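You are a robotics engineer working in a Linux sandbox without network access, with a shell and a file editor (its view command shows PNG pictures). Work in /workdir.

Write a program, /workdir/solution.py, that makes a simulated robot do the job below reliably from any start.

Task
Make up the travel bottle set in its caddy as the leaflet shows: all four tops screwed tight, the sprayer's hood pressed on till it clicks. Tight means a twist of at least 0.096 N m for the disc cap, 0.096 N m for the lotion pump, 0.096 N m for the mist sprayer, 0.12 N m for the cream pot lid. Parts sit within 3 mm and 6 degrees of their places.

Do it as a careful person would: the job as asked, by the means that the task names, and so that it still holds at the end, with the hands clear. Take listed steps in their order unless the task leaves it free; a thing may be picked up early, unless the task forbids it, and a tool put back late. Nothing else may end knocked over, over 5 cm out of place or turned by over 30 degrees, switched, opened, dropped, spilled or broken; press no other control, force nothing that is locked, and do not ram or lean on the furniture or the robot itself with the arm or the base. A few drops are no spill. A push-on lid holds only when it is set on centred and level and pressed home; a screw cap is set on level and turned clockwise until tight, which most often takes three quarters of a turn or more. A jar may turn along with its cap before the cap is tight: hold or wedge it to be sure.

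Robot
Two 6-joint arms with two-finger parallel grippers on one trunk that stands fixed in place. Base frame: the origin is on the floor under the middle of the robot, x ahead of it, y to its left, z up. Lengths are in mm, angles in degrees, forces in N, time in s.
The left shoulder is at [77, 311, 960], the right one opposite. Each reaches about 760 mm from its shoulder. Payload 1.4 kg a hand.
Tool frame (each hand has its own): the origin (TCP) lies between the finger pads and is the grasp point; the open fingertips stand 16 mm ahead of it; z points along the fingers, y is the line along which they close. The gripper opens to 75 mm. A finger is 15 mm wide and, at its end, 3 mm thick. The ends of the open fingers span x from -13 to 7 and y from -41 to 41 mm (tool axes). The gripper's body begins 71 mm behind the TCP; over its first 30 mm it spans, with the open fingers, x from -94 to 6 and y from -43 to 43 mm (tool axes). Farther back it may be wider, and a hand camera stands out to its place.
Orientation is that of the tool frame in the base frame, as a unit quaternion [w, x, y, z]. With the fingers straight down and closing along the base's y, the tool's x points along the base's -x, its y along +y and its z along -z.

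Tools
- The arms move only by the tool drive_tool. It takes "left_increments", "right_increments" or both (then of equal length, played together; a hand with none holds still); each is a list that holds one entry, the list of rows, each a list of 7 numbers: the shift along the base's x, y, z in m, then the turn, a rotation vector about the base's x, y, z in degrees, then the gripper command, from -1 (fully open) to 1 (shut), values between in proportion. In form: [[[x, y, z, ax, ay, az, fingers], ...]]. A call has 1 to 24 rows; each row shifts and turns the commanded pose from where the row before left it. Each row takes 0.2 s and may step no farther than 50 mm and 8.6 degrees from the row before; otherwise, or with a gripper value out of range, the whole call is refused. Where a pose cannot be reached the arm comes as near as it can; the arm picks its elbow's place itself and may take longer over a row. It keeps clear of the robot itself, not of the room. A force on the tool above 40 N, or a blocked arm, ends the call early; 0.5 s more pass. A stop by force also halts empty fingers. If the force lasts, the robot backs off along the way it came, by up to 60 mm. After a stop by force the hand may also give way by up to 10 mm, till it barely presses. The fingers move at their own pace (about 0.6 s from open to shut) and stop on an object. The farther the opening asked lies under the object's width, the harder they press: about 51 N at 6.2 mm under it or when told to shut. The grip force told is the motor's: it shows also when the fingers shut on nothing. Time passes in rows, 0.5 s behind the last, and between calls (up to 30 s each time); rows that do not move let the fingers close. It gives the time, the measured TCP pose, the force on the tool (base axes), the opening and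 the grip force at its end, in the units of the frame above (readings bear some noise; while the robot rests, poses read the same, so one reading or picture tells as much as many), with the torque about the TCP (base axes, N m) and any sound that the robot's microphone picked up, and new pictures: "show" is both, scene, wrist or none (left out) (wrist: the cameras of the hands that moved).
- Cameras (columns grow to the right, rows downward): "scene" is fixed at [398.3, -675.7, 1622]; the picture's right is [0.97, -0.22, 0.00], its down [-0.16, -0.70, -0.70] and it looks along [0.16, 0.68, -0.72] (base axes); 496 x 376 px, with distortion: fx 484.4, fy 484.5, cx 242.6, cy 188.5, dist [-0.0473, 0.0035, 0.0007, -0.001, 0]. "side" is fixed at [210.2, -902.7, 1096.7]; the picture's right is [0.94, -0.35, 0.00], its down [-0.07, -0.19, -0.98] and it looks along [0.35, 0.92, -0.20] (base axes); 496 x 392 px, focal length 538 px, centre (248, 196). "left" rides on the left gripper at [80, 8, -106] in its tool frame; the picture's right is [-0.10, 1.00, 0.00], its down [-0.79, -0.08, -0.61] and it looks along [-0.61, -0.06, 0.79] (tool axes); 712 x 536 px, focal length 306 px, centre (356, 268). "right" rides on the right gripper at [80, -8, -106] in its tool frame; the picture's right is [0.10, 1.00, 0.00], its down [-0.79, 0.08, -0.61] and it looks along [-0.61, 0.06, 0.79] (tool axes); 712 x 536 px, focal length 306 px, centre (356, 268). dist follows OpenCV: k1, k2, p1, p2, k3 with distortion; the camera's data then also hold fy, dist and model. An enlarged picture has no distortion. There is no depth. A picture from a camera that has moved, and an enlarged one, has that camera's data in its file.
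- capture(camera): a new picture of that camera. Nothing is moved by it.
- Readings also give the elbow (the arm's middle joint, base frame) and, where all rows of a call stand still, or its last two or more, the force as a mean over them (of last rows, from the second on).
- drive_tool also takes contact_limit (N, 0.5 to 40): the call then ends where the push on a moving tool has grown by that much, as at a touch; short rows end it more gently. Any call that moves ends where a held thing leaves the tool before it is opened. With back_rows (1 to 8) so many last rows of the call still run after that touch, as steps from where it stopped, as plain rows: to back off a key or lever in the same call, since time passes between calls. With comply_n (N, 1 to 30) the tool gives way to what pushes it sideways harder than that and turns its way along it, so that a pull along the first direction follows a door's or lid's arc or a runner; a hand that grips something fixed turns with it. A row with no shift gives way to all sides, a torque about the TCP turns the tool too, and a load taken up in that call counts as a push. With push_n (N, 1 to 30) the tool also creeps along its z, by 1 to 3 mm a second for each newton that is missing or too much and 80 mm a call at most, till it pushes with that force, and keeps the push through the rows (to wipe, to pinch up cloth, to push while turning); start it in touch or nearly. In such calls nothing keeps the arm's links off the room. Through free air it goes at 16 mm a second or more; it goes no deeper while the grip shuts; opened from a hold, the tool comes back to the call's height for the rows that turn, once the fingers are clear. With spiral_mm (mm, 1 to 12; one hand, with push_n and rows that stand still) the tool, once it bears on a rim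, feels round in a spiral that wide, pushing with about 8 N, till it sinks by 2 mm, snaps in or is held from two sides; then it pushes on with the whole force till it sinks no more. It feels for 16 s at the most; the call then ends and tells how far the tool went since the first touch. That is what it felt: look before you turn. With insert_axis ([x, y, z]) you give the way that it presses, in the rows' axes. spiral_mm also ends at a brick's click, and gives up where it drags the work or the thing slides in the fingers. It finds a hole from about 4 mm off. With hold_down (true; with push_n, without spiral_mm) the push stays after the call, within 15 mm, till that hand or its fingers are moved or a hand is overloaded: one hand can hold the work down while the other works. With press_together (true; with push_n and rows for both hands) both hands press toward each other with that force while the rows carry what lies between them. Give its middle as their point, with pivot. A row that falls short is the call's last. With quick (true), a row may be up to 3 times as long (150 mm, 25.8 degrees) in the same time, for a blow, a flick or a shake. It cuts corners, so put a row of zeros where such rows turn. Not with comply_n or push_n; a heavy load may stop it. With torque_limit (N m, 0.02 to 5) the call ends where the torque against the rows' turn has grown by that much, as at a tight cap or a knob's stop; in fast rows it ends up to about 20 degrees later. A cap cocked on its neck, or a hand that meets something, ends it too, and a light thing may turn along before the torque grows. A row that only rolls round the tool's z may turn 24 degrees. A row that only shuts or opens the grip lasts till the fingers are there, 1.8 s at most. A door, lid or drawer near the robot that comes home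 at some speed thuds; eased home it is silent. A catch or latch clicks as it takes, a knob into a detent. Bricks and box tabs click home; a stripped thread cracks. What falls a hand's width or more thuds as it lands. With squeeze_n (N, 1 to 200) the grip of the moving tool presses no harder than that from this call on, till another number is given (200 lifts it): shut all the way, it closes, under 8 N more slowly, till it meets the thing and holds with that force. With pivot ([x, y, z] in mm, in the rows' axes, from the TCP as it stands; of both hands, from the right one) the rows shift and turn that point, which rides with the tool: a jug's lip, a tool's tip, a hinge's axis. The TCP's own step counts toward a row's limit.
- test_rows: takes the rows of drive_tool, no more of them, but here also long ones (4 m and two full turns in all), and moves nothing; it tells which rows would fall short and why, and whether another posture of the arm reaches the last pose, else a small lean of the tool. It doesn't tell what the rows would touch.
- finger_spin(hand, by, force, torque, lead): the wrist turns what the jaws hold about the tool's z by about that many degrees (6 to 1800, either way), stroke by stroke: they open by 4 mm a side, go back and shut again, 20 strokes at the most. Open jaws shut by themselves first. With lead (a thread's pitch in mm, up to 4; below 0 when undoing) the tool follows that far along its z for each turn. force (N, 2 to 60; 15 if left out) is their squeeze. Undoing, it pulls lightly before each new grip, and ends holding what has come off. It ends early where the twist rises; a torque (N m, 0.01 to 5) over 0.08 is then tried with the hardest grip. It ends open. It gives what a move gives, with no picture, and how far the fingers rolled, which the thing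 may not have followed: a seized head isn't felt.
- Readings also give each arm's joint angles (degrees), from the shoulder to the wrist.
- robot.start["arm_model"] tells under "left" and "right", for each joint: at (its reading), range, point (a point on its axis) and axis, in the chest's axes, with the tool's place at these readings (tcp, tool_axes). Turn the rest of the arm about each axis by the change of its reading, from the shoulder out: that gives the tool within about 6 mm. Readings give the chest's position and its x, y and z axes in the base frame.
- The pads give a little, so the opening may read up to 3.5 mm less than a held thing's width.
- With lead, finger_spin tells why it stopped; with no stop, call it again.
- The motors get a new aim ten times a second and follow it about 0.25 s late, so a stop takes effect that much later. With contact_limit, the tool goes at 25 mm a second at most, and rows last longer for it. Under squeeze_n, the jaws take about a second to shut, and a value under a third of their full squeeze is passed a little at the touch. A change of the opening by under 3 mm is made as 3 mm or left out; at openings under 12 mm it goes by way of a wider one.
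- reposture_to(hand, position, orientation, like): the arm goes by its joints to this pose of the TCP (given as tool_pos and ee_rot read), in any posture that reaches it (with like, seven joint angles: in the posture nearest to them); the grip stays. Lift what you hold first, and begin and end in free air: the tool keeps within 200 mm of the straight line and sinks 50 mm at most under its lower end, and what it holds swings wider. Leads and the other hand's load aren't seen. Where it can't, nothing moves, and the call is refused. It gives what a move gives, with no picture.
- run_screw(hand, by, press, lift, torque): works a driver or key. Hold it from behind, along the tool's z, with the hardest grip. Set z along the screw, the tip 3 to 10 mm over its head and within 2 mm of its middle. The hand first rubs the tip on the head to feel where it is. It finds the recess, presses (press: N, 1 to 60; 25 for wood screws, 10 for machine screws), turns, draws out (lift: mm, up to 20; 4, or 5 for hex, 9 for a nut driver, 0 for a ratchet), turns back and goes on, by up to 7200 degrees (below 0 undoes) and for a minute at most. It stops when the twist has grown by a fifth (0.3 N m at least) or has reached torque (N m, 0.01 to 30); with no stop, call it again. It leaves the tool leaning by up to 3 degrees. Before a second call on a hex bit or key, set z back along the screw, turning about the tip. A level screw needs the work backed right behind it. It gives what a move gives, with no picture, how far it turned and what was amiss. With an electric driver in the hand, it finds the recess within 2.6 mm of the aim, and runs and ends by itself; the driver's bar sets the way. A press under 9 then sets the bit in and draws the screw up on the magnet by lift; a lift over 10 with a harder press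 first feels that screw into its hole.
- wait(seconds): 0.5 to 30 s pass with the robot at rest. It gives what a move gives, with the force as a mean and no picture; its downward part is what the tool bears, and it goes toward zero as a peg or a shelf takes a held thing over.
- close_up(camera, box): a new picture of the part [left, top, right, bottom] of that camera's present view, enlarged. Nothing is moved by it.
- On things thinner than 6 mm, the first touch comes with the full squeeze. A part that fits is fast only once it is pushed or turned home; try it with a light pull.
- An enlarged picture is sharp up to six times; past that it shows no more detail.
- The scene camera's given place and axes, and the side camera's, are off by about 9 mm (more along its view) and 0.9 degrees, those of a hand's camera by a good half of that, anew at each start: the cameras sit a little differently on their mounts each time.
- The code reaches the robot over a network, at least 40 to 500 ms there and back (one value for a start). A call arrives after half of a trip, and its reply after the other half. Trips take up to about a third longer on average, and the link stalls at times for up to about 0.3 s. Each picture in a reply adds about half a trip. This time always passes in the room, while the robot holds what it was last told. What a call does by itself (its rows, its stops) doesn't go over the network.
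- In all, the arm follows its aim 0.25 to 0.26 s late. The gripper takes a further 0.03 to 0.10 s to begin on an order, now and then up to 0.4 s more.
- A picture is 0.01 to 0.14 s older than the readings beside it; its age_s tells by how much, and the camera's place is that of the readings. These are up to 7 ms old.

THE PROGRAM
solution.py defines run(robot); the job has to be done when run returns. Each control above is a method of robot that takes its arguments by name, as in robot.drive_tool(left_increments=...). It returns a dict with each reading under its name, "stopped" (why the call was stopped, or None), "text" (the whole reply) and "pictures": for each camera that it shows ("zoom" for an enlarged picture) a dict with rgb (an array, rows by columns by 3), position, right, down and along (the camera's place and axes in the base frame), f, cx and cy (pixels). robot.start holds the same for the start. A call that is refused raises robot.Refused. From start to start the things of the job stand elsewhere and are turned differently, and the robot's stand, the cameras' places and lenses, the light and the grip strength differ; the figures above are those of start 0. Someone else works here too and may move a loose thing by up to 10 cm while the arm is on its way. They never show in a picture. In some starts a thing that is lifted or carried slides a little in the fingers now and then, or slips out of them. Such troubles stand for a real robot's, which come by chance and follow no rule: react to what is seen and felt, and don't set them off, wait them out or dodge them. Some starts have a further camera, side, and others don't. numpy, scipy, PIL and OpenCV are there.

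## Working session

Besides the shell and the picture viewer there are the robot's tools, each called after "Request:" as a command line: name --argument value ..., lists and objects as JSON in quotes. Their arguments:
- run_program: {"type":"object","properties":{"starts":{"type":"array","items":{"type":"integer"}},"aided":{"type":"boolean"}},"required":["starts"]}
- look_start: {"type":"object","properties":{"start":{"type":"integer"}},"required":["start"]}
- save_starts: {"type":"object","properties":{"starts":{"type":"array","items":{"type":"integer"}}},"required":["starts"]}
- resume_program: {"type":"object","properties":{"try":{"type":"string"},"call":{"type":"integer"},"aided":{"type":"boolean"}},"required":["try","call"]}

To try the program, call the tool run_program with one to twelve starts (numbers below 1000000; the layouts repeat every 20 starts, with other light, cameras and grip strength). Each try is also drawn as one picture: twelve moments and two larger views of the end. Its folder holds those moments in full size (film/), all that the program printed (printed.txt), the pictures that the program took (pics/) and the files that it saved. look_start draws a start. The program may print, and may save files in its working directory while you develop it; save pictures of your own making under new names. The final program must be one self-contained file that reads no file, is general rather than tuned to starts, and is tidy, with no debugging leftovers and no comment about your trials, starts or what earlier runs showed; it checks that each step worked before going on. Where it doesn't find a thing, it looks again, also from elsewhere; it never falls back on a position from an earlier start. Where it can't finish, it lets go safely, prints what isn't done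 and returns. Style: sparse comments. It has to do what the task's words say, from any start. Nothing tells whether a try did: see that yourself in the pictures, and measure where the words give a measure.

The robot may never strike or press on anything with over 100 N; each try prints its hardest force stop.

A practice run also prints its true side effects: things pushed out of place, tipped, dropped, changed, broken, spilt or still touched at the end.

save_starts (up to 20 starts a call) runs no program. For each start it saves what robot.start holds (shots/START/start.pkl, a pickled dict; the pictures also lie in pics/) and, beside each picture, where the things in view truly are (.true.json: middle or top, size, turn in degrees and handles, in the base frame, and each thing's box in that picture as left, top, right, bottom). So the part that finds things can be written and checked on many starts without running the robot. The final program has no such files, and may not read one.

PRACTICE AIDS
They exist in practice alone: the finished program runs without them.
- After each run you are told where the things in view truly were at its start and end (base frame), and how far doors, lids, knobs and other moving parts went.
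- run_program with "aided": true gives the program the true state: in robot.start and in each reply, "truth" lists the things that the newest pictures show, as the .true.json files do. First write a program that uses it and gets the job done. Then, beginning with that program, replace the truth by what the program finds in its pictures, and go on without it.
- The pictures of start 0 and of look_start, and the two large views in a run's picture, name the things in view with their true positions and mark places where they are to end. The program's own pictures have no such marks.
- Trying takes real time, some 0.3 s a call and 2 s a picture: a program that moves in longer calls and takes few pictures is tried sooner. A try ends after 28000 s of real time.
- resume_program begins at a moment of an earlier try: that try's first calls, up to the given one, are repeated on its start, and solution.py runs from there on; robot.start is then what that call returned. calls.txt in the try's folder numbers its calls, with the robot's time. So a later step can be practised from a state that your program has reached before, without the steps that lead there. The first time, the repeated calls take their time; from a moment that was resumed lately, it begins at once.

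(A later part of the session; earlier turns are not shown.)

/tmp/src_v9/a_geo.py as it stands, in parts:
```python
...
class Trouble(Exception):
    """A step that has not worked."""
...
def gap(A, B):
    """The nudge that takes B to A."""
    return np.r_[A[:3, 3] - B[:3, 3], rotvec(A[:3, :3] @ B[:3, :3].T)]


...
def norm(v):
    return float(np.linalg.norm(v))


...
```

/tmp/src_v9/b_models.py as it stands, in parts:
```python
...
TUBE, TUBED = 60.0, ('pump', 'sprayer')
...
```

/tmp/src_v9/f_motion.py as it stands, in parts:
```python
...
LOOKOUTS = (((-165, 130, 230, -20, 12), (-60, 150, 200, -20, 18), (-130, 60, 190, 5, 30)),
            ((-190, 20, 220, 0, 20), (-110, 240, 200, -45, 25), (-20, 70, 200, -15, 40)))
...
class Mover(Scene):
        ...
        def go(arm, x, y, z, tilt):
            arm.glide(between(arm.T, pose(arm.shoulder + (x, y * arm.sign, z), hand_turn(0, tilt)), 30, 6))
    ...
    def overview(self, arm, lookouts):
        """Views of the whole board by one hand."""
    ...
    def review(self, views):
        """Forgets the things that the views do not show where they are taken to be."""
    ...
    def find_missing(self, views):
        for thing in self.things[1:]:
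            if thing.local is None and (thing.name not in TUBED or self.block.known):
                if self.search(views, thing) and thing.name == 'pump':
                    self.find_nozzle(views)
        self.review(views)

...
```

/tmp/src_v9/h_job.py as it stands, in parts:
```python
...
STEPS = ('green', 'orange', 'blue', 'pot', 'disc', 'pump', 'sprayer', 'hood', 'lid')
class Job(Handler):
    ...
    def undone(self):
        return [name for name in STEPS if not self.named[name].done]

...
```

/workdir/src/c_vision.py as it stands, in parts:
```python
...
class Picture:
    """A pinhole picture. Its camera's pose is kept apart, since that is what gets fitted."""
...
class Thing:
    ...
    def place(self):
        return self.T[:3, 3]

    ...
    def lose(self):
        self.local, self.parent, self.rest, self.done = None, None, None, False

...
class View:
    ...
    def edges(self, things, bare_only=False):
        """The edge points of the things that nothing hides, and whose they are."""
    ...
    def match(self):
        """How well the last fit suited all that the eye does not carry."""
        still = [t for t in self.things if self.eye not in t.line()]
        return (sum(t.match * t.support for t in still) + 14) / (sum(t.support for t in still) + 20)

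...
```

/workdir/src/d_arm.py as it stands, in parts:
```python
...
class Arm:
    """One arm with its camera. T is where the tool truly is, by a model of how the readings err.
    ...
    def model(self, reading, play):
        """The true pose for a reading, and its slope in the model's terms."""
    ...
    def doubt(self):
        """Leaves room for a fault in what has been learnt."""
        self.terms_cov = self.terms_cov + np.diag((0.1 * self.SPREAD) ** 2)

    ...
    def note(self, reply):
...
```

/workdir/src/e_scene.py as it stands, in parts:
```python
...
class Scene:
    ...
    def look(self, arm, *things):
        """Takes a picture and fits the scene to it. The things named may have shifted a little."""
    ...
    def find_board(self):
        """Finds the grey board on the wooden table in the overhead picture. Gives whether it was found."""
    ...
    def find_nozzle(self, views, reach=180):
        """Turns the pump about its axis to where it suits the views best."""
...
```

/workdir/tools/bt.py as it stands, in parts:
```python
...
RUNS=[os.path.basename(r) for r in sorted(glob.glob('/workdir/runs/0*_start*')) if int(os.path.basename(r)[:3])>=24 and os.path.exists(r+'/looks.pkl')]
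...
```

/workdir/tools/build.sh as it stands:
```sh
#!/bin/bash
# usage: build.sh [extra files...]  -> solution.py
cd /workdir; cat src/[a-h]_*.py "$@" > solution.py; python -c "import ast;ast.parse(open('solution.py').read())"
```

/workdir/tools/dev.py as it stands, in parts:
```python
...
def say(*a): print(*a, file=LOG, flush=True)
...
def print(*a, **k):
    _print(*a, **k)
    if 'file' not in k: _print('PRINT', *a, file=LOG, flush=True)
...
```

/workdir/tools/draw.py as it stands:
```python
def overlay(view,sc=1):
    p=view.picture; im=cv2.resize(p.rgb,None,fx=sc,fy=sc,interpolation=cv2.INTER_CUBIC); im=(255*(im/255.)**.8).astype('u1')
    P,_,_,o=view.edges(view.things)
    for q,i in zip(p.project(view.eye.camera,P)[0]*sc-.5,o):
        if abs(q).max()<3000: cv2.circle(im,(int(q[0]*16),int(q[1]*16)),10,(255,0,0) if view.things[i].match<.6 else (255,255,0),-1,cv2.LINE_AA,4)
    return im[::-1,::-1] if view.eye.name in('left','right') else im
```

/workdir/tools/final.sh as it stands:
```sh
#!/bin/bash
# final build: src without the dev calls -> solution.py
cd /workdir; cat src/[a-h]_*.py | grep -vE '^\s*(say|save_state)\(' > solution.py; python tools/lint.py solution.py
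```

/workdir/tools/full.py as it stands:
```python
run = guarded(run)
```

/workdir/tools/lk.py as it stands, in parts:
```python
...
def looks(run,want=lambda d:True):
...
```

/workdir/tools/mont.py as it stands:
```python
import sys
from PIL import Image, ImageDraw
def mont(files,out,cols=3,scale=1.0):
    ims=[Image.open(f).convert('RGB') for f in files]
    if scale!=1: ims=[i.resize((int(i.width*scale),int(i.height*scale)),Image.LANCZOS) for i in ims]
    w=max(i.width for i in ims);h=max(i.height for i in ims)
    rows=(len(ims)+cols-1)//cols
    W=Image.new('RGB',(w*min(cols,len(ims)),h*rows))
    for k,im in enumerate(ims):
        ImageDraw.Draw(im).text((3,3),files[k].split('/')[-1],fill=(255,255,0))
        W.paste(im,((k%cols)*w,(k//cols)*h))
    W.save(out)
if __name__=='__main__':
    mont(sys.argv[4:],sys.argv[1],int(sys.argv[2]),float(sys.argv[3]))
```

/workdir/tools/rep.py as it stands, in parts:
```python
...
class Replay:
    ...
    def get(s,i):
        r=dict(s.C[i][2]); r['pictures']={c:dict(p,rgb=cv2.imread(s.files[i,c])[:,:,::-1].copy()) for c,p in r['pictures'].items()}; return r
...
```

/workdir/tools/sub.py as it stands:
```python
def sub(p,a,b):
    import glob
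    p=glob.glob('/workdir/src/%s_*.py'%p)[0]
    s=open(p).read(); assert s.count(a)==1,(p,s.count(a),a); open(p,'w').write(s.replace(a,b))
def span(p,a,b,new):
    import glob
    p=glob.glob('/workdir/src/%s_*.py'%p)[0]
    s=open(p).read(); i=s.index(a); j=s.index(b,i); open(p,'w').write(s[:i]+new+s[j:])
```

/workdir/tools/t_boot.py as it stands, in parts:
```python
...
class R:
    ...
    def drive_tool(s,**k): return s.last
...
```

```bash
cat /tmp/bash_jobs.1000/ba801411532c/stdout; cat /tmp/bt[01].txt | tr '|' '\n' | grep -v BAD | grep -oE "[01]\.[0-9]+/[0-9]+ [01]\.[0-9]+/[0-9]+ [01]\.[0-9]+/[0-9]+ e[0-9]+" | tr '/e' '  ' | python -c "
import sys,numpy as np; a=np.loadtxt(sys.stdin); print(len(a),a.min(0),a.max(0))"
```

```text
41
029_start71 1.00/192 1.00/144 0.96/75 e0 | 1.00/192 1.00/144 0.97/74 e0 | 1.00/192 1.00/144 0.96/75 e0 | 1.00/192 1.00/144 0.96/74 e0 | 1.00/192 1.00/144 0.96/75 e0
024_start21 1.00/184 1.00/124 0.99/69 e0 | 1.00/184 1.00/124 0.99/69 e0 | 1.00/184 1.00/124 0.99/69 e0 | 1.00/184 1.00/124 1.00/69 e0 | 1.00/184 1.00/124 0.99/69 e0
205 [  0.99 160.     1.   115.     0.92  57.     0.  ] [  1. 192.   1. 145.   1.  75.   3.]
```

```bash
cd /workdir; cat > /tmp/e3.py <<'E'
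import sys; sys.path.insert(0,'/workdir/tools')
from sub import sub
sub('f','''        for stand in stands[1:] + stands[:1]:
            if self.find_board():
                return self.find_missing(self.overview(self.left, LOOKOUTS[0]))
            for arm in self.arms:
                go(arm, *stand)
        raise Trouble('the board was not found')
''','''        for (lookouts, looker), stand in zip(product(LOOKOUTS, self.arms), stands[1:] + stands):
            if self.find_board() and self.find_missing(self.overview(looker, lookouts)) > 0.65:
                return
            for thing in self.things:
                thing.lose()
            for arm in self.arms:
                arm.doubt(1)
                go(arm, *stand)
        raise Trouble('the board was not found')
''')
sub('f','''        """Forgets the things that the views do not show where they are taken to be."""''','''        """Forgets the things that the views do not show where they are taken to be. Gives the match of all edges."""''')
sub('f','''            if gone and thing.known:
                thing.lose()
''','''            if gone and thing.known:
                thing.lose()
        _, _, support, hits = sum(totals.values(), np.zeros(4))
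        return hits / (support + 50)
''')
sub('f','''                    self.find_nozzle(views)
        self.review(views)
''','''                    self.find_nozzle(views)
        return self.review(views)
''')
sub('d','''    def doubt(self):
        """Leaves room for a fault in what has been learnt."""
        self.terms_cov = self.terms_cov + np.diag((0.1 * self.SPREAD) ** 2)
''','''    def doubt(self, share):
        """Leaves room for a fault in what has been learnt."""
        self.terms_cov = self.terms_cov + np.diag((share * self.SPREAD) ** 2)
''')
sub('h','''                troubles.append(self.undone())
                for arm in self.arms:
                    arm.doubt()
                if troubles.count(self.undone()) > 5:
                    raise
''','''                troubles.append(self.undone())
                repeats = troubles.count(self.undone())
                if repeats > 5:
                    raise
                for arm in self.arms:
                    arm.doubt(0.1 * repeats)
''')
E
python /tmp/e3.py
cat > tools/bt2.py <<'E'
"""right arm's first look with disturbed terms; and the overall match after the first search"""
import sys; sys.path.insert(0,'/workdir/tools')
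from bt import *
part,parts,tries=map(int,sys.argv[1:4]); scale=float(sys.argv[4])
for run in RUNS[part::parts]:
    if run.startswith('029'): continue
    S,arm,named,truth,d,reset=next(looks(run,lambda d:d['arm']=='right')); rng=np.random.default_rng(int(run.split('start')[1])); rs=[]
    pic=S.robot.get(d['n']+1)['pictures']['right']
    for k in range(tries):
        reset(); arm.picture=lambda pause:Picture(pic)
        arm.terms=arm.terms+(k>0)*scale*rng.normal(0,1,30)*arm.SPREAD; arm.T,arm.slope=arm.model(arm.reading,arm.play)
        v=S.look(arm); rs.append((v.match(),arm.T))
    best=max(rs,key=first)
    print(run,sum(t.known for t in S.things),' | '.join('%.2f e%.0f'%(m,norm(gap(T,best[1])[:3]))+' BAD'*(norm(gap(T,best[1])[:3])>3) for m,T in rs),flush=True)
E
export OMP_NUM_THREADS=1 OPENBLAS_NUM_THREADS=1; time (timeout 560 python tools/bt2.py 0 2 4 .7 > /tmp/bt0.txt & timeout 560 python tools/bt2.py 1 2 4 .7 > /tmp/bt1.txt; wait); cat /tmp/bt[01].txt | wc -l; cat /tmp/bt[01].txt | grep -E "BAD"; head -5 /tmp/bt0.txt; for d in runs/02[4-7]_*; do grep -m1 "review" $d/log.txt | python -c "
import sys,re; l=sys.stdin.read(); a=[(float(x),int(y)) for x,y in re.findall(r' ([\d.]+)/(\d+)(?= |\n)',l)]; print('%.2f'%(sum(x*y for x,y in a)/(sum(y for x,y in a)+50)),end=' ')"; done
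```

```text
40
025_start46 12 0.83 e0 | 0.83 e0 | 0.84 e0 | 0.72 e5 BAD
024_start20 12 0.86 e0 | 0.86 e0 | 0.86 e0 | 0.86 e0
024_start25 12 0.78 e0 | 0.78 e0 | 0.78 e0 | 0.79 e0
024_start28 12 0.89 e0 | 0.89 e0 | 0.89 e0 | 0.89 e0
024_start31 12 0.87 e0 | 0.87 e0 | 0.87 e0 | 0.87 e0
024_start37 12 0.87 e0 | 0.87 e0 | 0.87 e0 | 0.87 e0
0.82 0.86 0.83 0.85 0.86 0.84 0.87 0.86 0.88 0.87 0.88 0.84 0.87 0.85 0.84 0.88 0.84 0.86 0.83 0.86 0.87 0.90 0.86 0.82 0.80 0.85 0.86 0.89 0.83 0.84 0.79 0.89 0.90 0.85 0.87 0.89 0.82 0.88 0.87 0.88 
real	8m37.785s
user	14m4.001s
sys	1m9.162s
```

```bash
cd /workdir
cat > tools/drop.py <<'E'
_drive = Arm.drive
RNG = np.random.default_rng(int.from_bytes(os.urandom(4), 'little')); DROPS = {n for n in STEPS if RNG.random() < 0.5}
say('DROPS', DROPS)
def drive(self, commands, **options):
    t = self.held
    if t and t.name in DROPS and self.grip == 0 and 'travel' in [f.name for f in traceback.extract_stack()] and len(commands) > 4 and t.name not in TUBED:
        DROPS.discard(t.name); part = commands[:4]; wide = 1 - (self.opening + 6) / 37.5
        rows = [[*map(float, gap(b, a) / (1000, 1000, 1000, 1, 1, 1)), f] for a, b, f in zip([self.command] + part, part, (1, 1, wide, wide))]
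        self.note(self.robot.drive_tool(**{self.name + '_increments': [rows + [[0] * 6 + [wide]] * 2 + [[0] * 6 + [1]] * 6]}))
        self.command, self.lead, self.adrift = self.reading, np.zeros(6), 2
        say('INJECT', t.name, 'at height %.0f' % (t.place[2] - 748)); return 'the held thing left the tool'
    if t and t.name in DROPS and t.name in TUBED and self.grip == 0 and traceback.extract_stack()[-4].name == 'take':
        DROPS.discard(t.name); part = commands[:7]; wide = 1 - (self.opening + 6) / 37.5
        rows = [[*map(float, gap(b, a) / (1000, 1000, 1000, 1, 1, 1)), f] for a, b, f in zip([self.command] + part, part, (1, 1, 1, 1, 1, wide, wide))]
        self.note(self.robot.drive_tool(**{self.name + '_increments': [rows + [[0] * 6 + [wide]] * 2 + [[0] * 6 + [1]] * 6]}))
        self.command, self.lead, self.adrift = self.reading, np.zeros(6), 2
        say('INJECT', t.name); return 'the held thing left the tool'
    return _drive(self, commands, **options)
Arm.drive = drive
E
tools/build.sh tools/dev.py tools/drop.py tools/full.py
```

```text
(no output)
```

Request:
run_program --starts '[71,81,82,83,84,85,86,87]' --aided true

```text
start 71: the program ran to its end; ended at 773 s after 224 calls; force stops 0; side effects: none; picture: runs/030_start71/film.png
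truly, at the start (base frame, mm): green refill bottle middle [500.0, 235.0, 792.0], turned -90.0 degrees; orange refill bottle middle [500.0, 160.0, 792.0], turned -90.0 degrees; blue refill bottle middle [500.0, 85.0, 792.0], turned -90.0 degrees; pink cream pot middle [500.0, 5.0, 773.0], turned -90.0 degrees; disc cap middle [490.0, -75.0, 760.0], turned -90.0 degrees; lotion pump middle [656.0, -110.0, 803.0], turned -90.0 degrees; mist sprayer middle [660.0, -185.0, 802.0], turned -90.0 degrees; sprayer hood middle [555.0, -185.0, 761.0], turned 180.0 degrees; cream pot lid middle [480.0, -160.0, 756.0], turned -90.0 degrees; grey work board middle [575.0, 25.0, 777.0], turned -90.0 degrees
truly, at the end (base frame, mm): green refill bottle middle [656.0, 206.0, 798.0], turned -90.0 degrees; orange refill bottle middle [563.0, 157.0, 765.0], turned -90.0 degrees; blue refill bottle middle [500.0, 85.0, 792.0], turned -90.0 degrees; pink cream pot middle [500.0, 5.0, 773.0], turned -90.0 degrees; disc cap middle [490.0, -75.0, 760.0], turned -90.0 degrees; lotion pump middle [656.0, -110.0, 803.0], turned -90.0 degrees; mist sprayer middle [660.0, -185.0, 802.0], turned -90.0 degrees; sprayer hood middle [555.0, -185.0, 761.0], turned 180.0 degrees; cream pot lid middle [480.0, -160.0, 756.0], turned -90.0 degrees; hair towel middle [576.0, 576.0, 763.0], its own corners [[556.0, 567.0, 745.0], [682.0, 479.0, 748.0], [667.0, 660.0, 745.0], [465.0, 712.0, 745.0]], 33% lying open; bottle caddy middle [655.0, 110.0, 765.0], turned -90.0 degrees
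Stopped: not found: orange.
Not done: orange, blue, pot, disc, pump, sprayer, hood, lid.

start 81: the program ran to its end; ended at 1975 s after 1164 calls; force stops 0; side effects: none; picture: runs/030_start81/film.png
truly, at the start (base frame, mm): green refill bottle middle [500.0, 235.0, 792.0], turned -90.0 degrees; orange refill bottle middle [500.0, 160.0, 792.0], turned -90.0 degrees; blue refill bottle middle [500.0, 85.0, 792.0], turned -90.0 degrees; pink cream pot middle [500.0, 5.0, 773.0], turned -90.0 degrees; disc cap middle [490.0, -75.0, 760.0], turned -90.0 degrees; lotion pump middle [656.0, -110.0, 803.0], turned -90.0 degrees; mist sprayer middle [660.0, -185.0, 802.0], turned -90.0 degrees; sprayer hood middle [555.0, -185.0, 761.0], turned 180.0 degrees; cream pot lid middle [480.0, -160.0, 756.0], turned -90.0 degrees; grey work board middle [575.0, 25.0, 777.0], turned -90.0 degrees; bottle caddy middle [655.0, 110.0, 765.0], turned -90.0 degrees
truly, at the end (base frame, mm): green refill bottle middle [657.0, 209.0, 798.0], turned -93.0 degrees; orange refill bottle middle [655.0, 145.0, 798.0], turned -93.0 degrees; blue refill bottle middle [653.0, 81.0, 798.0], turned -91.0 degrees; pink cream pot middle [653.0, 15.0, 779.0], turned -93.0 degrees; disc cap middle [657.0, 209.0, 843.0], turned -49.0 degrees; lotion pump middle [652.0, 145.0, 820.0], turned -92.0 degrees; mist sprayer middle [653.0, 81.0, 819.0], turned -39.0 degrees; sprayer hood middle [653.0, 81.0, 861.0], turned -121.0 degrees; cream pot lid middle [653.0, 15.0, 803.0], turned -90.0 degrees; hair towel middle [576.0, 576.0, 763.0], its own corners [[556.0, 567.0, 745.0], [682.0, 479.0, 748.0], [667.0, 660.0, 745.0], [465.0, 712.0, 745.0]], 33% lying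 open; bottle caddy middle [655.0, 113.0, 765.0], turned -91.0 degrees
The set is made up.

start 82: the program ran to its end; ended at 2390 s after 1193 calls; force stops 0; side effects: none; picture: runs/030_start82/film.png
truly, at the start (base frame, mm): green refill bottle middle [500.0, 235.0, 792.0], turned -90.0 degrees; orange refill bottle middle [500.0, 160.0, 792.0], turned -90.0 degrees; blue refill bottle middle [500.0, 85.0, 792.0], turned -90.0 degrees; pink cream pot middle [500.0, 5.0, 773.0], turned -90.0 degrees; disc cap middle [490.0, -75.0, 760.0], turned -90.0 degrees; lotion pump middle [656.0, -110.0, 803.0], turned -90.0 degrees; mist sprayer middle [660.0, -185.0, 802.0], turned -90.0 degrees; sprayer hood middle [555.0, -185.0, 761.0], turned 180.0 degrees; cream pot lid middle [480.0, -160.0, 756.0], turned -90.0 degrees; grey work board middle [575.0, 25.0, 777.0], turned -90.0 degrees; bottle caddy middle [655.0, 110.0, 765.0], turned -90.0 degrees
truly, at the end (base frame, mm): green refill bottle middle [654.0, 210.0, 798.0], turned -92.0 degrees; orange refill bottle middle [652.0, 146.0, 798.0], turned -94.0 degrees; blue refill bottle middle [650.0, 81.0, 798.0], turned -92.0 degrees; pink cream pot middle [648.0, 16.0, 779.0], turned -94.0 degrees; disc cap middle [654.0, 210.0, 843.0], turned -63.0 degrees; lotion pump middle [648.0, 146.0, 820.0], turned -93.0 degrees; mist sprayer middle [650.0, 81.0, 819.0], turned -69.0 degrees; sprayer hood middle [650.0, 81.0, 861.0], turned -122.0 degrees; cream pot lid middle [648.0, 16.0, 803.0], turned -95.0 degrees; hair towel middle [576.0, 576.0, 763.0], its own corners [[556.0, 567.0, 745.0], [682.0, 479.0, 748.0], [667.0, 660.0, 745.0], [465.0, 712.0, 745.0]], 33% lying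 open; bottle caddy middle [651.0, 114.0, 765.0], turned -92.0 degrees
The set is made up.

start 83: the program ran to its end; ended at 1655 s after 1070 calls; force stops 0; side effects: none; picture: runs/030_start83/film.png
truly, at the start (base frame, mm): green refill bottle middle [500.0, 235.0, 792.0], turned -90.0 degrees; orange refill bottle middle [500.0, 160.0, 792.0], turned -90.0 degrees; blue refill bottle middle [500.0, 85.0, 792.0], turned -90.0 degrees; pink cream pot middle [500.0, 5.0, 773.0], turned -90.0 degrees; disc cap middle [490.0, -75.0, 760.0], turned -90.0 degrees; lotion pump middle [656.0, -110.0, 803.0], turned -90.0 degrees; mist sprayer middle [660.0, -185.0, 802.0], turned -90.0 degrees; sprayer hood middle [555.0, -185.0, 761.0], turned 180.0 degrees; cream pot lid middle [480.0, -160.0, 756.0], turned -90.0 degrees; bottle caddy middle [655.0, 110.0, 765.0], turned -90.0 degrees; grey work board middle [575.0, 25.0, 777.0], turned -90.0 degrees
truly, at the end (base frame, mm): green refill bottle middle [654.0, 205.0, 798.0], turned -90.0 degrees; orange refill bottle middle [654.0, 141.0, 798.0], turned -90.0 degrees; blue refill bottle middle [654.0, 77.0, 798.0], turned -91.0 degrees; pink cream pot middle [654.0, 11.0, 779.0], turned -90.0 degrees; disc cap middle [515.0, 50.0, 760.0], turned -80.0 degrees; lotion pump middle [656.0, -110.0, 803.0], turned -90.0 degrees; mist sprayer middle [660.0, -185.0, 802.0], turned -90.0 degrees; sprayer hood middle [555.0, -185.0, 761.0], turned 180.0 degrees; cream pot lid middle [480.0, -160.0, 756.0], turned -90.0 degrees; bottle caddy middle [654.0, 109.0, 765.0], turned -90.0 degrees
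Stopped: the disc does not go down into its place.
Not done: disc, pump, sprayer, hood, lid.

start 84: the program ran to its end; ended at 1817 s after 1088 calls; force stops 0; side effects: none; picture: runs/030_start84/film.png
truly, at the start (base frame, mm): green refill bottle middle [500.0, 235.0, 792.0], turned -90.0 degrees; orange refill bottle middle [500.0, 160.0, 792.0], turned -90.0 degrees; blue refill bottle middle [500.0, 85.0, 792.0], turned -90.0 degrees; pink cream pot middle [500.0, 5.0, 773.0], turned -90.0 degrees; disc cap middle [490.0, -75.0, 760.0], turned -90.0 degrees; lotion pump middle [656.0, -110.0, 803.0], turned -90.0 degrees; mist sprayer middle [660.0, -185.0, 802.0], turned -90.0 degrees; sprayer hood middle [555.0, -185.0, 761.0], turned 180.0 degrees; cream pot lid middle [480.0, -160.0, 756.0], turned -90.0 degrees; grey work board middle [575.0, 25.0, 777.0], turned -90.0 degrees; bottle caddy middle [655.0, 110.0, 765.0], turned -90.0 degrees
truly, at the end (base frame, mm): green refill bottle middle [656.0, 208.0, 798.0], turned -94.0 degrees; orange refill bottle middle [655.0, 144.0, 798.0], turned -94.0 degrees; blue refill bottle middle [654.0, 81.0, 798.0], turned -91.0 degrees; pink cream pot middle [652.0, 14.0, 779.0], turned -93.0 degrees; disc cap middle [656.0, 208.0, 843.0], turned -57.0 degrees; lotion pump middle [651.0, 144.0, 820.0], turned -88.0 degrees; mist sprayer middle [654.0, 81.0, 819.0], turned -58.0 degrees; sprayer hood middle [654.0, 81.0, 861.0], turned -126.0 degrees; cream pot lid middle [652.0, 14.0, 803.0], turned -50.0 degrees; hair towel middle [576.0, 576.0, 763.0], its own corners [[556.0, 567.0, 745.0], [682.0, 479.0, 748.0], [667.0, 660.0, 745.0], [465.0, 712.0, 745.0]], 33%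 lying open
The set is made up.

start 85: the program ran to its end; ended at 2171 s after 1232 calls; force stops 0; side effects: none; picture: runs/030_start85/film.png
truly, at the start (base frame, mm): green refill bottle middle [500.0, 235.0, 792.0], turned -90.0 degrees; orange refill bottle middle [500.0, 160.0, 792.0], turned -90.0 degrees; blue refill bottle middle [500.0, 85.0, 792.0], turned -90.0 degrees; pink cream pot middle [500.0, 5.0, 773.0], turned -90.0 degrees; disc cap middle [490.0, -75.0, 760.0], turned -90.0 degrees; lotion pump middle [656.0, -110.0, 803.0], turned -90.0 degrees; mist sprayer middle [660.0, -185.0, 802.0], turned -90.0 degrees; sprayer hood middle [555.0, -185.0, 761.0], turned 180.0 degrees; cream pot lid middle [480.0, -160.0, 756.0], turned -90.0 degrees; hair towel middle [576.0, 576.0, 763.0], its own corners [[556.0, 567.0, 745.0], [682.0, 479.0, 748.0], [667.0, 660.0, 745.0], [465.0, 712.0, 745.0]], 33% lying open
truly, at the end (base frame, mm): green refill bottle middle [654.0, 208.0, 798.0], turned -93.0 degrees; orange refill bottle middle [652.0, 144.0, 798.0], turned -94.0 degrees; blue refill bottle middle [650.0, 80.0, 798.0], turned -91.0 degrees; pink cream pot middle [649.0, 15.0, 779.0], turned -91.0 degrees; disc cap middle [654.0, 208.0, 843.0], turned -39.0 degrees; lotion pump middle [649.0, 144.0, 820.0], turned -89.0 degrees; mist sprayer middle [650.0, 80.0, 819.0], turned -57.0 degrees; sprayer hood middle [650.0, 80.0, 861.0], turned -133.0 degrees; cream pot lid middle [649.0, 15.0, 803.0], turned -35.0 degrees; hair towel middle [576.0, 576.0, 763.0], its own corners [[556.0, 567.0, 745.0], [682.0, 479.0, 748.0], [667.0, 660.0, 745.0], [465.0, 712.0, 745.0]], 33% lying open
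The set is made up.

start 86: the program ran to its end; ended at 2038 s after 1146 calls; force stops 0; side effects: none; picture: runs/030_start86/film.png
truly, at the start (base frame, mm): green refill bottle middle [500.0, 235.0, 792.0], turned -90.0 degrees; orange refill bottle middle [500.0, 160.0, 792.0], turned -90.0 degrees; blue refill bottle middle [500.0, 85.0, 792.0], turned -90.0 degrees; pink cream pot middle [500.0, 5.0, 773.0], turned -90.0 degrees; disc cap middle [490.0, -75.0, 760.0], turned -90.0 degrees; lotion pump middle [656.0, -110.0, 803.0], turned -90.0 degrees; mist sprayer middle [660.0, -185.0, 802.0], turned -90.0 degrees; sprayer hood middle [555.0, -185.0, 761.0], turned 180.0 degrees; cream pot lid middle [480.0, -160.0, 756.0], turned -90.0 degrees; grey work board middle [575.0, 25.0, 777.0], turned -90.0 degrees; bottle caddy middle [655.0, 110.0, 765.0], turned -90.0 degrees
truly, at the end (base frame, mm): green refill bottle middle [654.0, 210.0, 798.0], turned -93.0 degrees; orange refill bottle middle [653.0, 146.0, 798.0], turned -94.0 degrees; blue refill bottle middle [651.0, 82.0, 798.0], turned -92.0 degrees; pink cream pot middle [649.0, 16.0, 779.0], turned -94.0 degrees; disc cap middle [654.0, 210.0, 843.0], turned -44.0 degrees; lotion pump middle [649.0, 146.0, 820.0], turned -93.0 degrees; mist sprayer middle [651.0, 82.0, 819.0], turned -50.0 degrees; sprayer hood middle [651.0, 82.0, 861.0], turned -114.0 degrees; cream pot lid middle [649.0, 16.0, 803.0], turned -84.0 degrees; hair towel middle [576.0, 576.0, 763.0], its own corners [[556.0, 567.0, 745.0], [682.0, 479.0, 748.0], [667.0, 660.0, 745.0], [465.0, 712.0, 745.0]], 33% lying open
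The set is made up.

start 87: the program ran to its end; ended at 740 s after 194 calls; force stops 0; side effects: none; picture: runs/030_start87/film.png
truly, at the start (base frame, mm): green refill bottle middle [500.0, 235.0, 792.0], turned -90.0 degrees; orange refill bottle middle [500.0, 160.0, 792.0], turned -90.0 degrees; blue refill bottle middle [500.0, 85.0, 792.0], turned -90.0 degrees; pink cream pot middle [500.0, 5.0, 773.0], turned -90.0 degrees; disc cap middle [490.0, -75.0, 760.0], turned -90.0 degrees; lotion pump middle [656.0, -110.0, 803.0], turned -90.0 degrees; mist sprayer middle [660.0, -185.0, 802.0], turned -90.0 degrees; sprayer hood middle [555.0, -185.0, 761.0], turned 180.0 degrees; cream pot lid middle [480.0, -160.0, 756.0], turned -90.0 degrees; grey work board middle [575.0, 25.0, 777.0], turned -90.0 degrees; bottle caddy middle [655.0, 110.0, 765.0], turned -90.0 degrees
truly, at the end (base frame, mm): green refill bottle middle [500.0, 187.0, 783.0], turned -90.0 degrees; orange refill bottle middle [500.0, 113.0, 785.0], turned -90.0 degrees; blue refill bottle middle [500.0, 50.0, 792.0], turned -90.0 degrees; pink cream pot middle [500.0, 5.0, 773.0], turned -90.0 degrees; disc cap middle [490.0, -75.0, 760.0], turned -90.0 degrees; lotion pump middle [656.0, -110.0, 803.0], turned -90.0 degrees; mist sprayer middle [660.0, -185.0, 802.0], turned -90.0 degrees; sprayer hood middle [555.0, -185.0, 761.0], turned 180.0 degrees; cream pot lid middle [480.0, -160.0, 756.0], turned -90.0 degrees; hair towel middle [576.0, 576.0, 763.0], its own corners [[556.0, 567.0, 745.0], [682.0, 479.0, 748.0], [667.0, 660.0, 745.0], [465.0, 712.0, 745.0]], 33% lying open; bottle caddy middle [655.0, 110.0, 765.0], turned -90.0 degrees
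Stopped: not found: green, orange, blue.
Not done: green, orange, blue, pot, disc, pump, sprayer, hood, lid.
```

```bash
cd /workdir; for d in runs/030_*; do echo "== $d"; grep -E "DROPS|INJECT|TROUBLE|search|PRINT" $d/log.txt | grep -v "left the tool" | awk '/INJECT/{f=1} f||/DROPS/' | cut -c1-110 | uniq | head -22; done; python tools/mont.py /tmp/m.png 3 0.62 $(ls runs/030_start71/ov/* | tail -3) $(ls runs/030_start87/ov/* | tail -3) $(ls runs/030_start83/ov/* | tail -40 | head -3)
```

```text
== runs/030_start71
DROPS {'orange', 'disc', 'blue'}
INJECT orange at height 67
   search orange -0.67 [541. 157.  -0.]
   search orange -1.00 True
TROUBLE ['orange'] not found: orange
   search orange -0.65 [535. 157.   0.]
   search orange -1.00 True
TROUBLE ['orange'] not found: orange
   search orange -0.68 [385. 355.  -8.]
   search orange -1.00 True
TROUBLE ['orange'] not found: orange
   search orange -0.69 [541. 157.   0.]
   search orange -1.00 True
TROUBLE ['orange'] not found: orange
   search orange -0.68 [385.   355.    -7.99]
   search orange -1.00 True
TROUBLE ['orange'] not found: orange
PRINT Stopped: not found: orange.
PRINT Not done: orange, blue, pot, disc, pump, sprayer, hood, lid.
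== runs/030_start81
DROPS {'pot', 'lid', 'disc'}
INJECT pot at height 60
   search pot 3.75 [499.  13.   0.]
INJECT disc at height 94
   search disc 3.34 [487. -77.   0.]
INJECT lid at height 96
   search lid 5.13 [ 481. -161.   -0.]
PRINT The set is made up.
== runs/030_start82
DROPS {'green', 'pump', 'lid', 'disc', 'hood', 'blue'}
INJECT green at height 63
   search green 2.49 [499. 235.   0.]
INJECT blue at height 63
   search blue 3.98 [499.  85.   0.]
INJECT disc at height 91
   search disc 3.74 [493. -77.   0.]
INJECT pump
   search pump 2.26 [ 659.9 -109.4   65.4]
INJECT hood at height 84
   search hood 5.50 [ 547. -179.   -0.]
INJECT lid at height 95
   search lid 4.79 [ 481. -161.   -0.]
PRINT The set is made up.
== runs/030_start83
DROPS {'hood', 'disc', 'lid', 'blue', 'sprayer'}
INJECT blue at height 59
   search blue 3.97 [499.  85.   0.]
INJECT disc at height 87
   search disc 2.03 [541. -77.   0.]
TROUBLE ['disc'] the disc does not go down into its place
PRINT Stopped: the disc does not go down into its place.
PRINT Not done: disc, pump, sprayer, hood, lid.
== runs/030_start84
DROPS {'disc', 'lid'}
INJECT disc at height 68
   search disc 3.82 [493. -77.   0.]
INJECT lid at height 67
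   search lid 5.41 [ 481. -161.    0.]
PRINT The set is made up.
== runs/030_start85
DROPS {'sprayer', 'pot', 'hood', 'lid', 'green', 'orange', 'blue'}
INJECT green at height 66
   search green 2.74 [499. 235.  -0.]
INJECT orange at height 66
   search orange 3.54 [499. 163.  -0.]
INJECT blue at height 66
   search blue 3.97 [499.  85.  -0.]
INJECT pot at height 61
   search pot 3.43 [499.   7.   0.]
INJECT sprayer
   search sprayer 2.18 [ 660.18 -187.49   65.37]
INJECT hood at height 31
   search hood 5.46 [ 547. -167.    0.]
INJECT lid at height 91
   search lid 4.70 [ 481.   -161.      0.01]
PRINT The set is made up.
== runs/030_start86
DROPS {'orange', 'pot', 'pump'}
INJECT orange at height 34
   search orange 3.53 [499. 163.  -0.]
INJECT pot at height 29
   search pot 3.88 [499.  13.   0.]
INJECT pump
   search pump 2.52 [ 659.95 -111.2    65.41]
PRINT The set is made up.
== runs/030_start87
DROPS {'lid', 'pump', 'green', 'orange'}
INJECT green at height 66
   search green -0.61 [ 385. -305.   -8.]
   search orange -0.61 [ 385. -305.   -8.]
   search blue 1.19 [499.  37.   0.]
   search green -1.00 True
   search orange -1.00 True
   search blue 1.80 [499.  37.   0.]
TROUBLE ['green'] not found: green, orange, blue
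   search green -0.60 [409. 349.  -8.]
   search orange -0.61 [ 385.   -305.     -7.99]
   search blue 1.09 [499.  37.   0.]
   search green -1.00 True
   search orange -1.00 True
   search blue 1.75 [499.  37.   0.]
TROUBLE ['green'] not found: green, orange, blue
   search green -0.58 [ 385.   -305.     -7.99]
   search orange -0.58 [ 385.   -305.     -7.99]
   search blue 1.13 [499.  37.   0.]
   search green -1.00 True
   search orange -1.00 True
   search blue 1.73 [499.  37.   0.]
```

View /tmp/m.png

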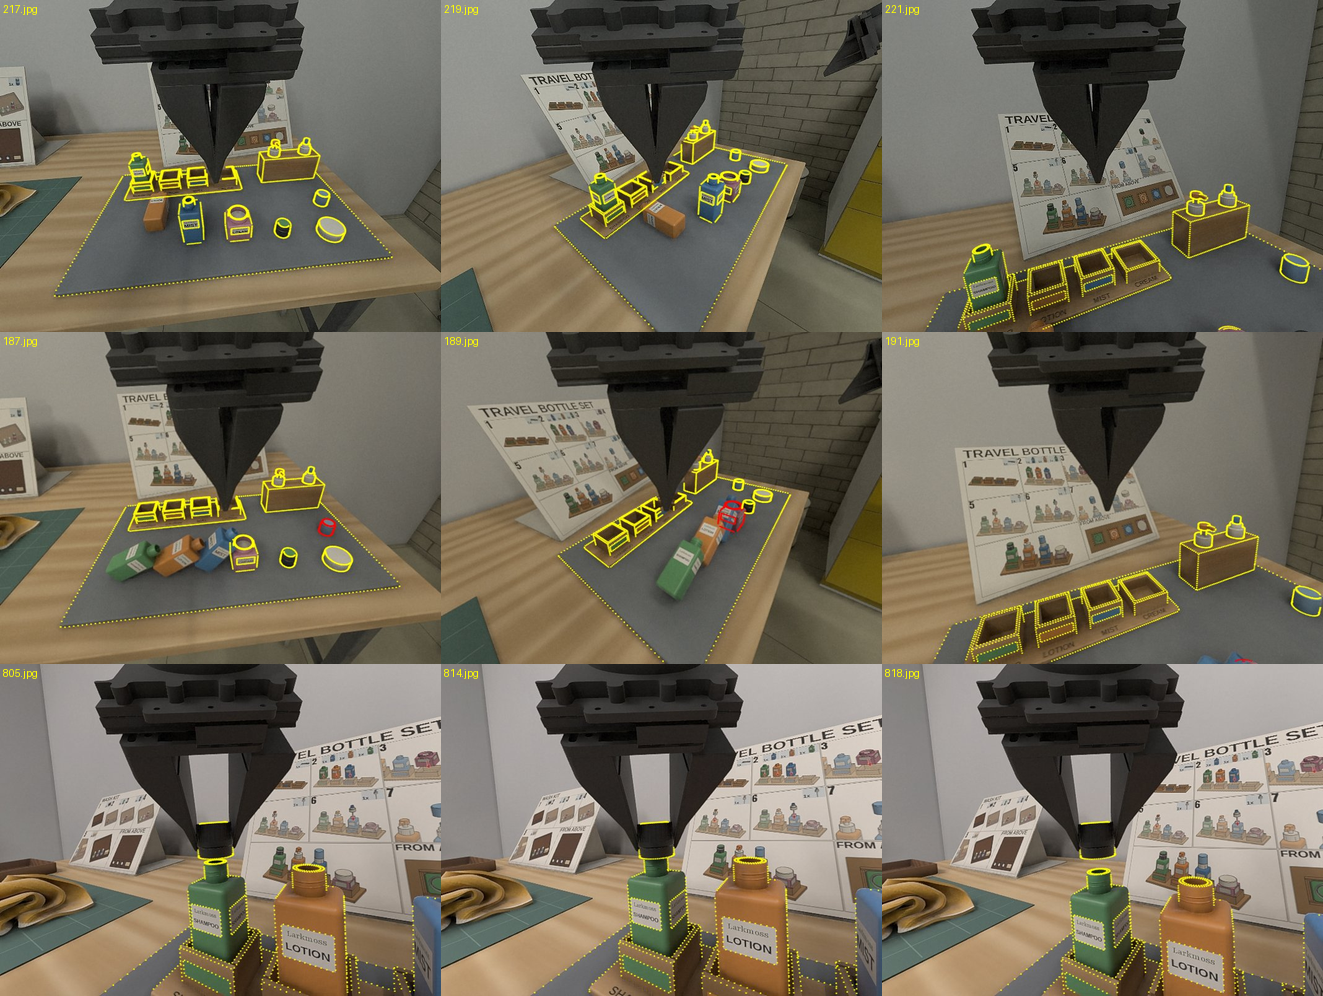

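```bash
cd /workdir; tools/build.sh tools/dev.py tools/full.py; cp -r src /tmp/src_v10
```

```text
(no output)
```

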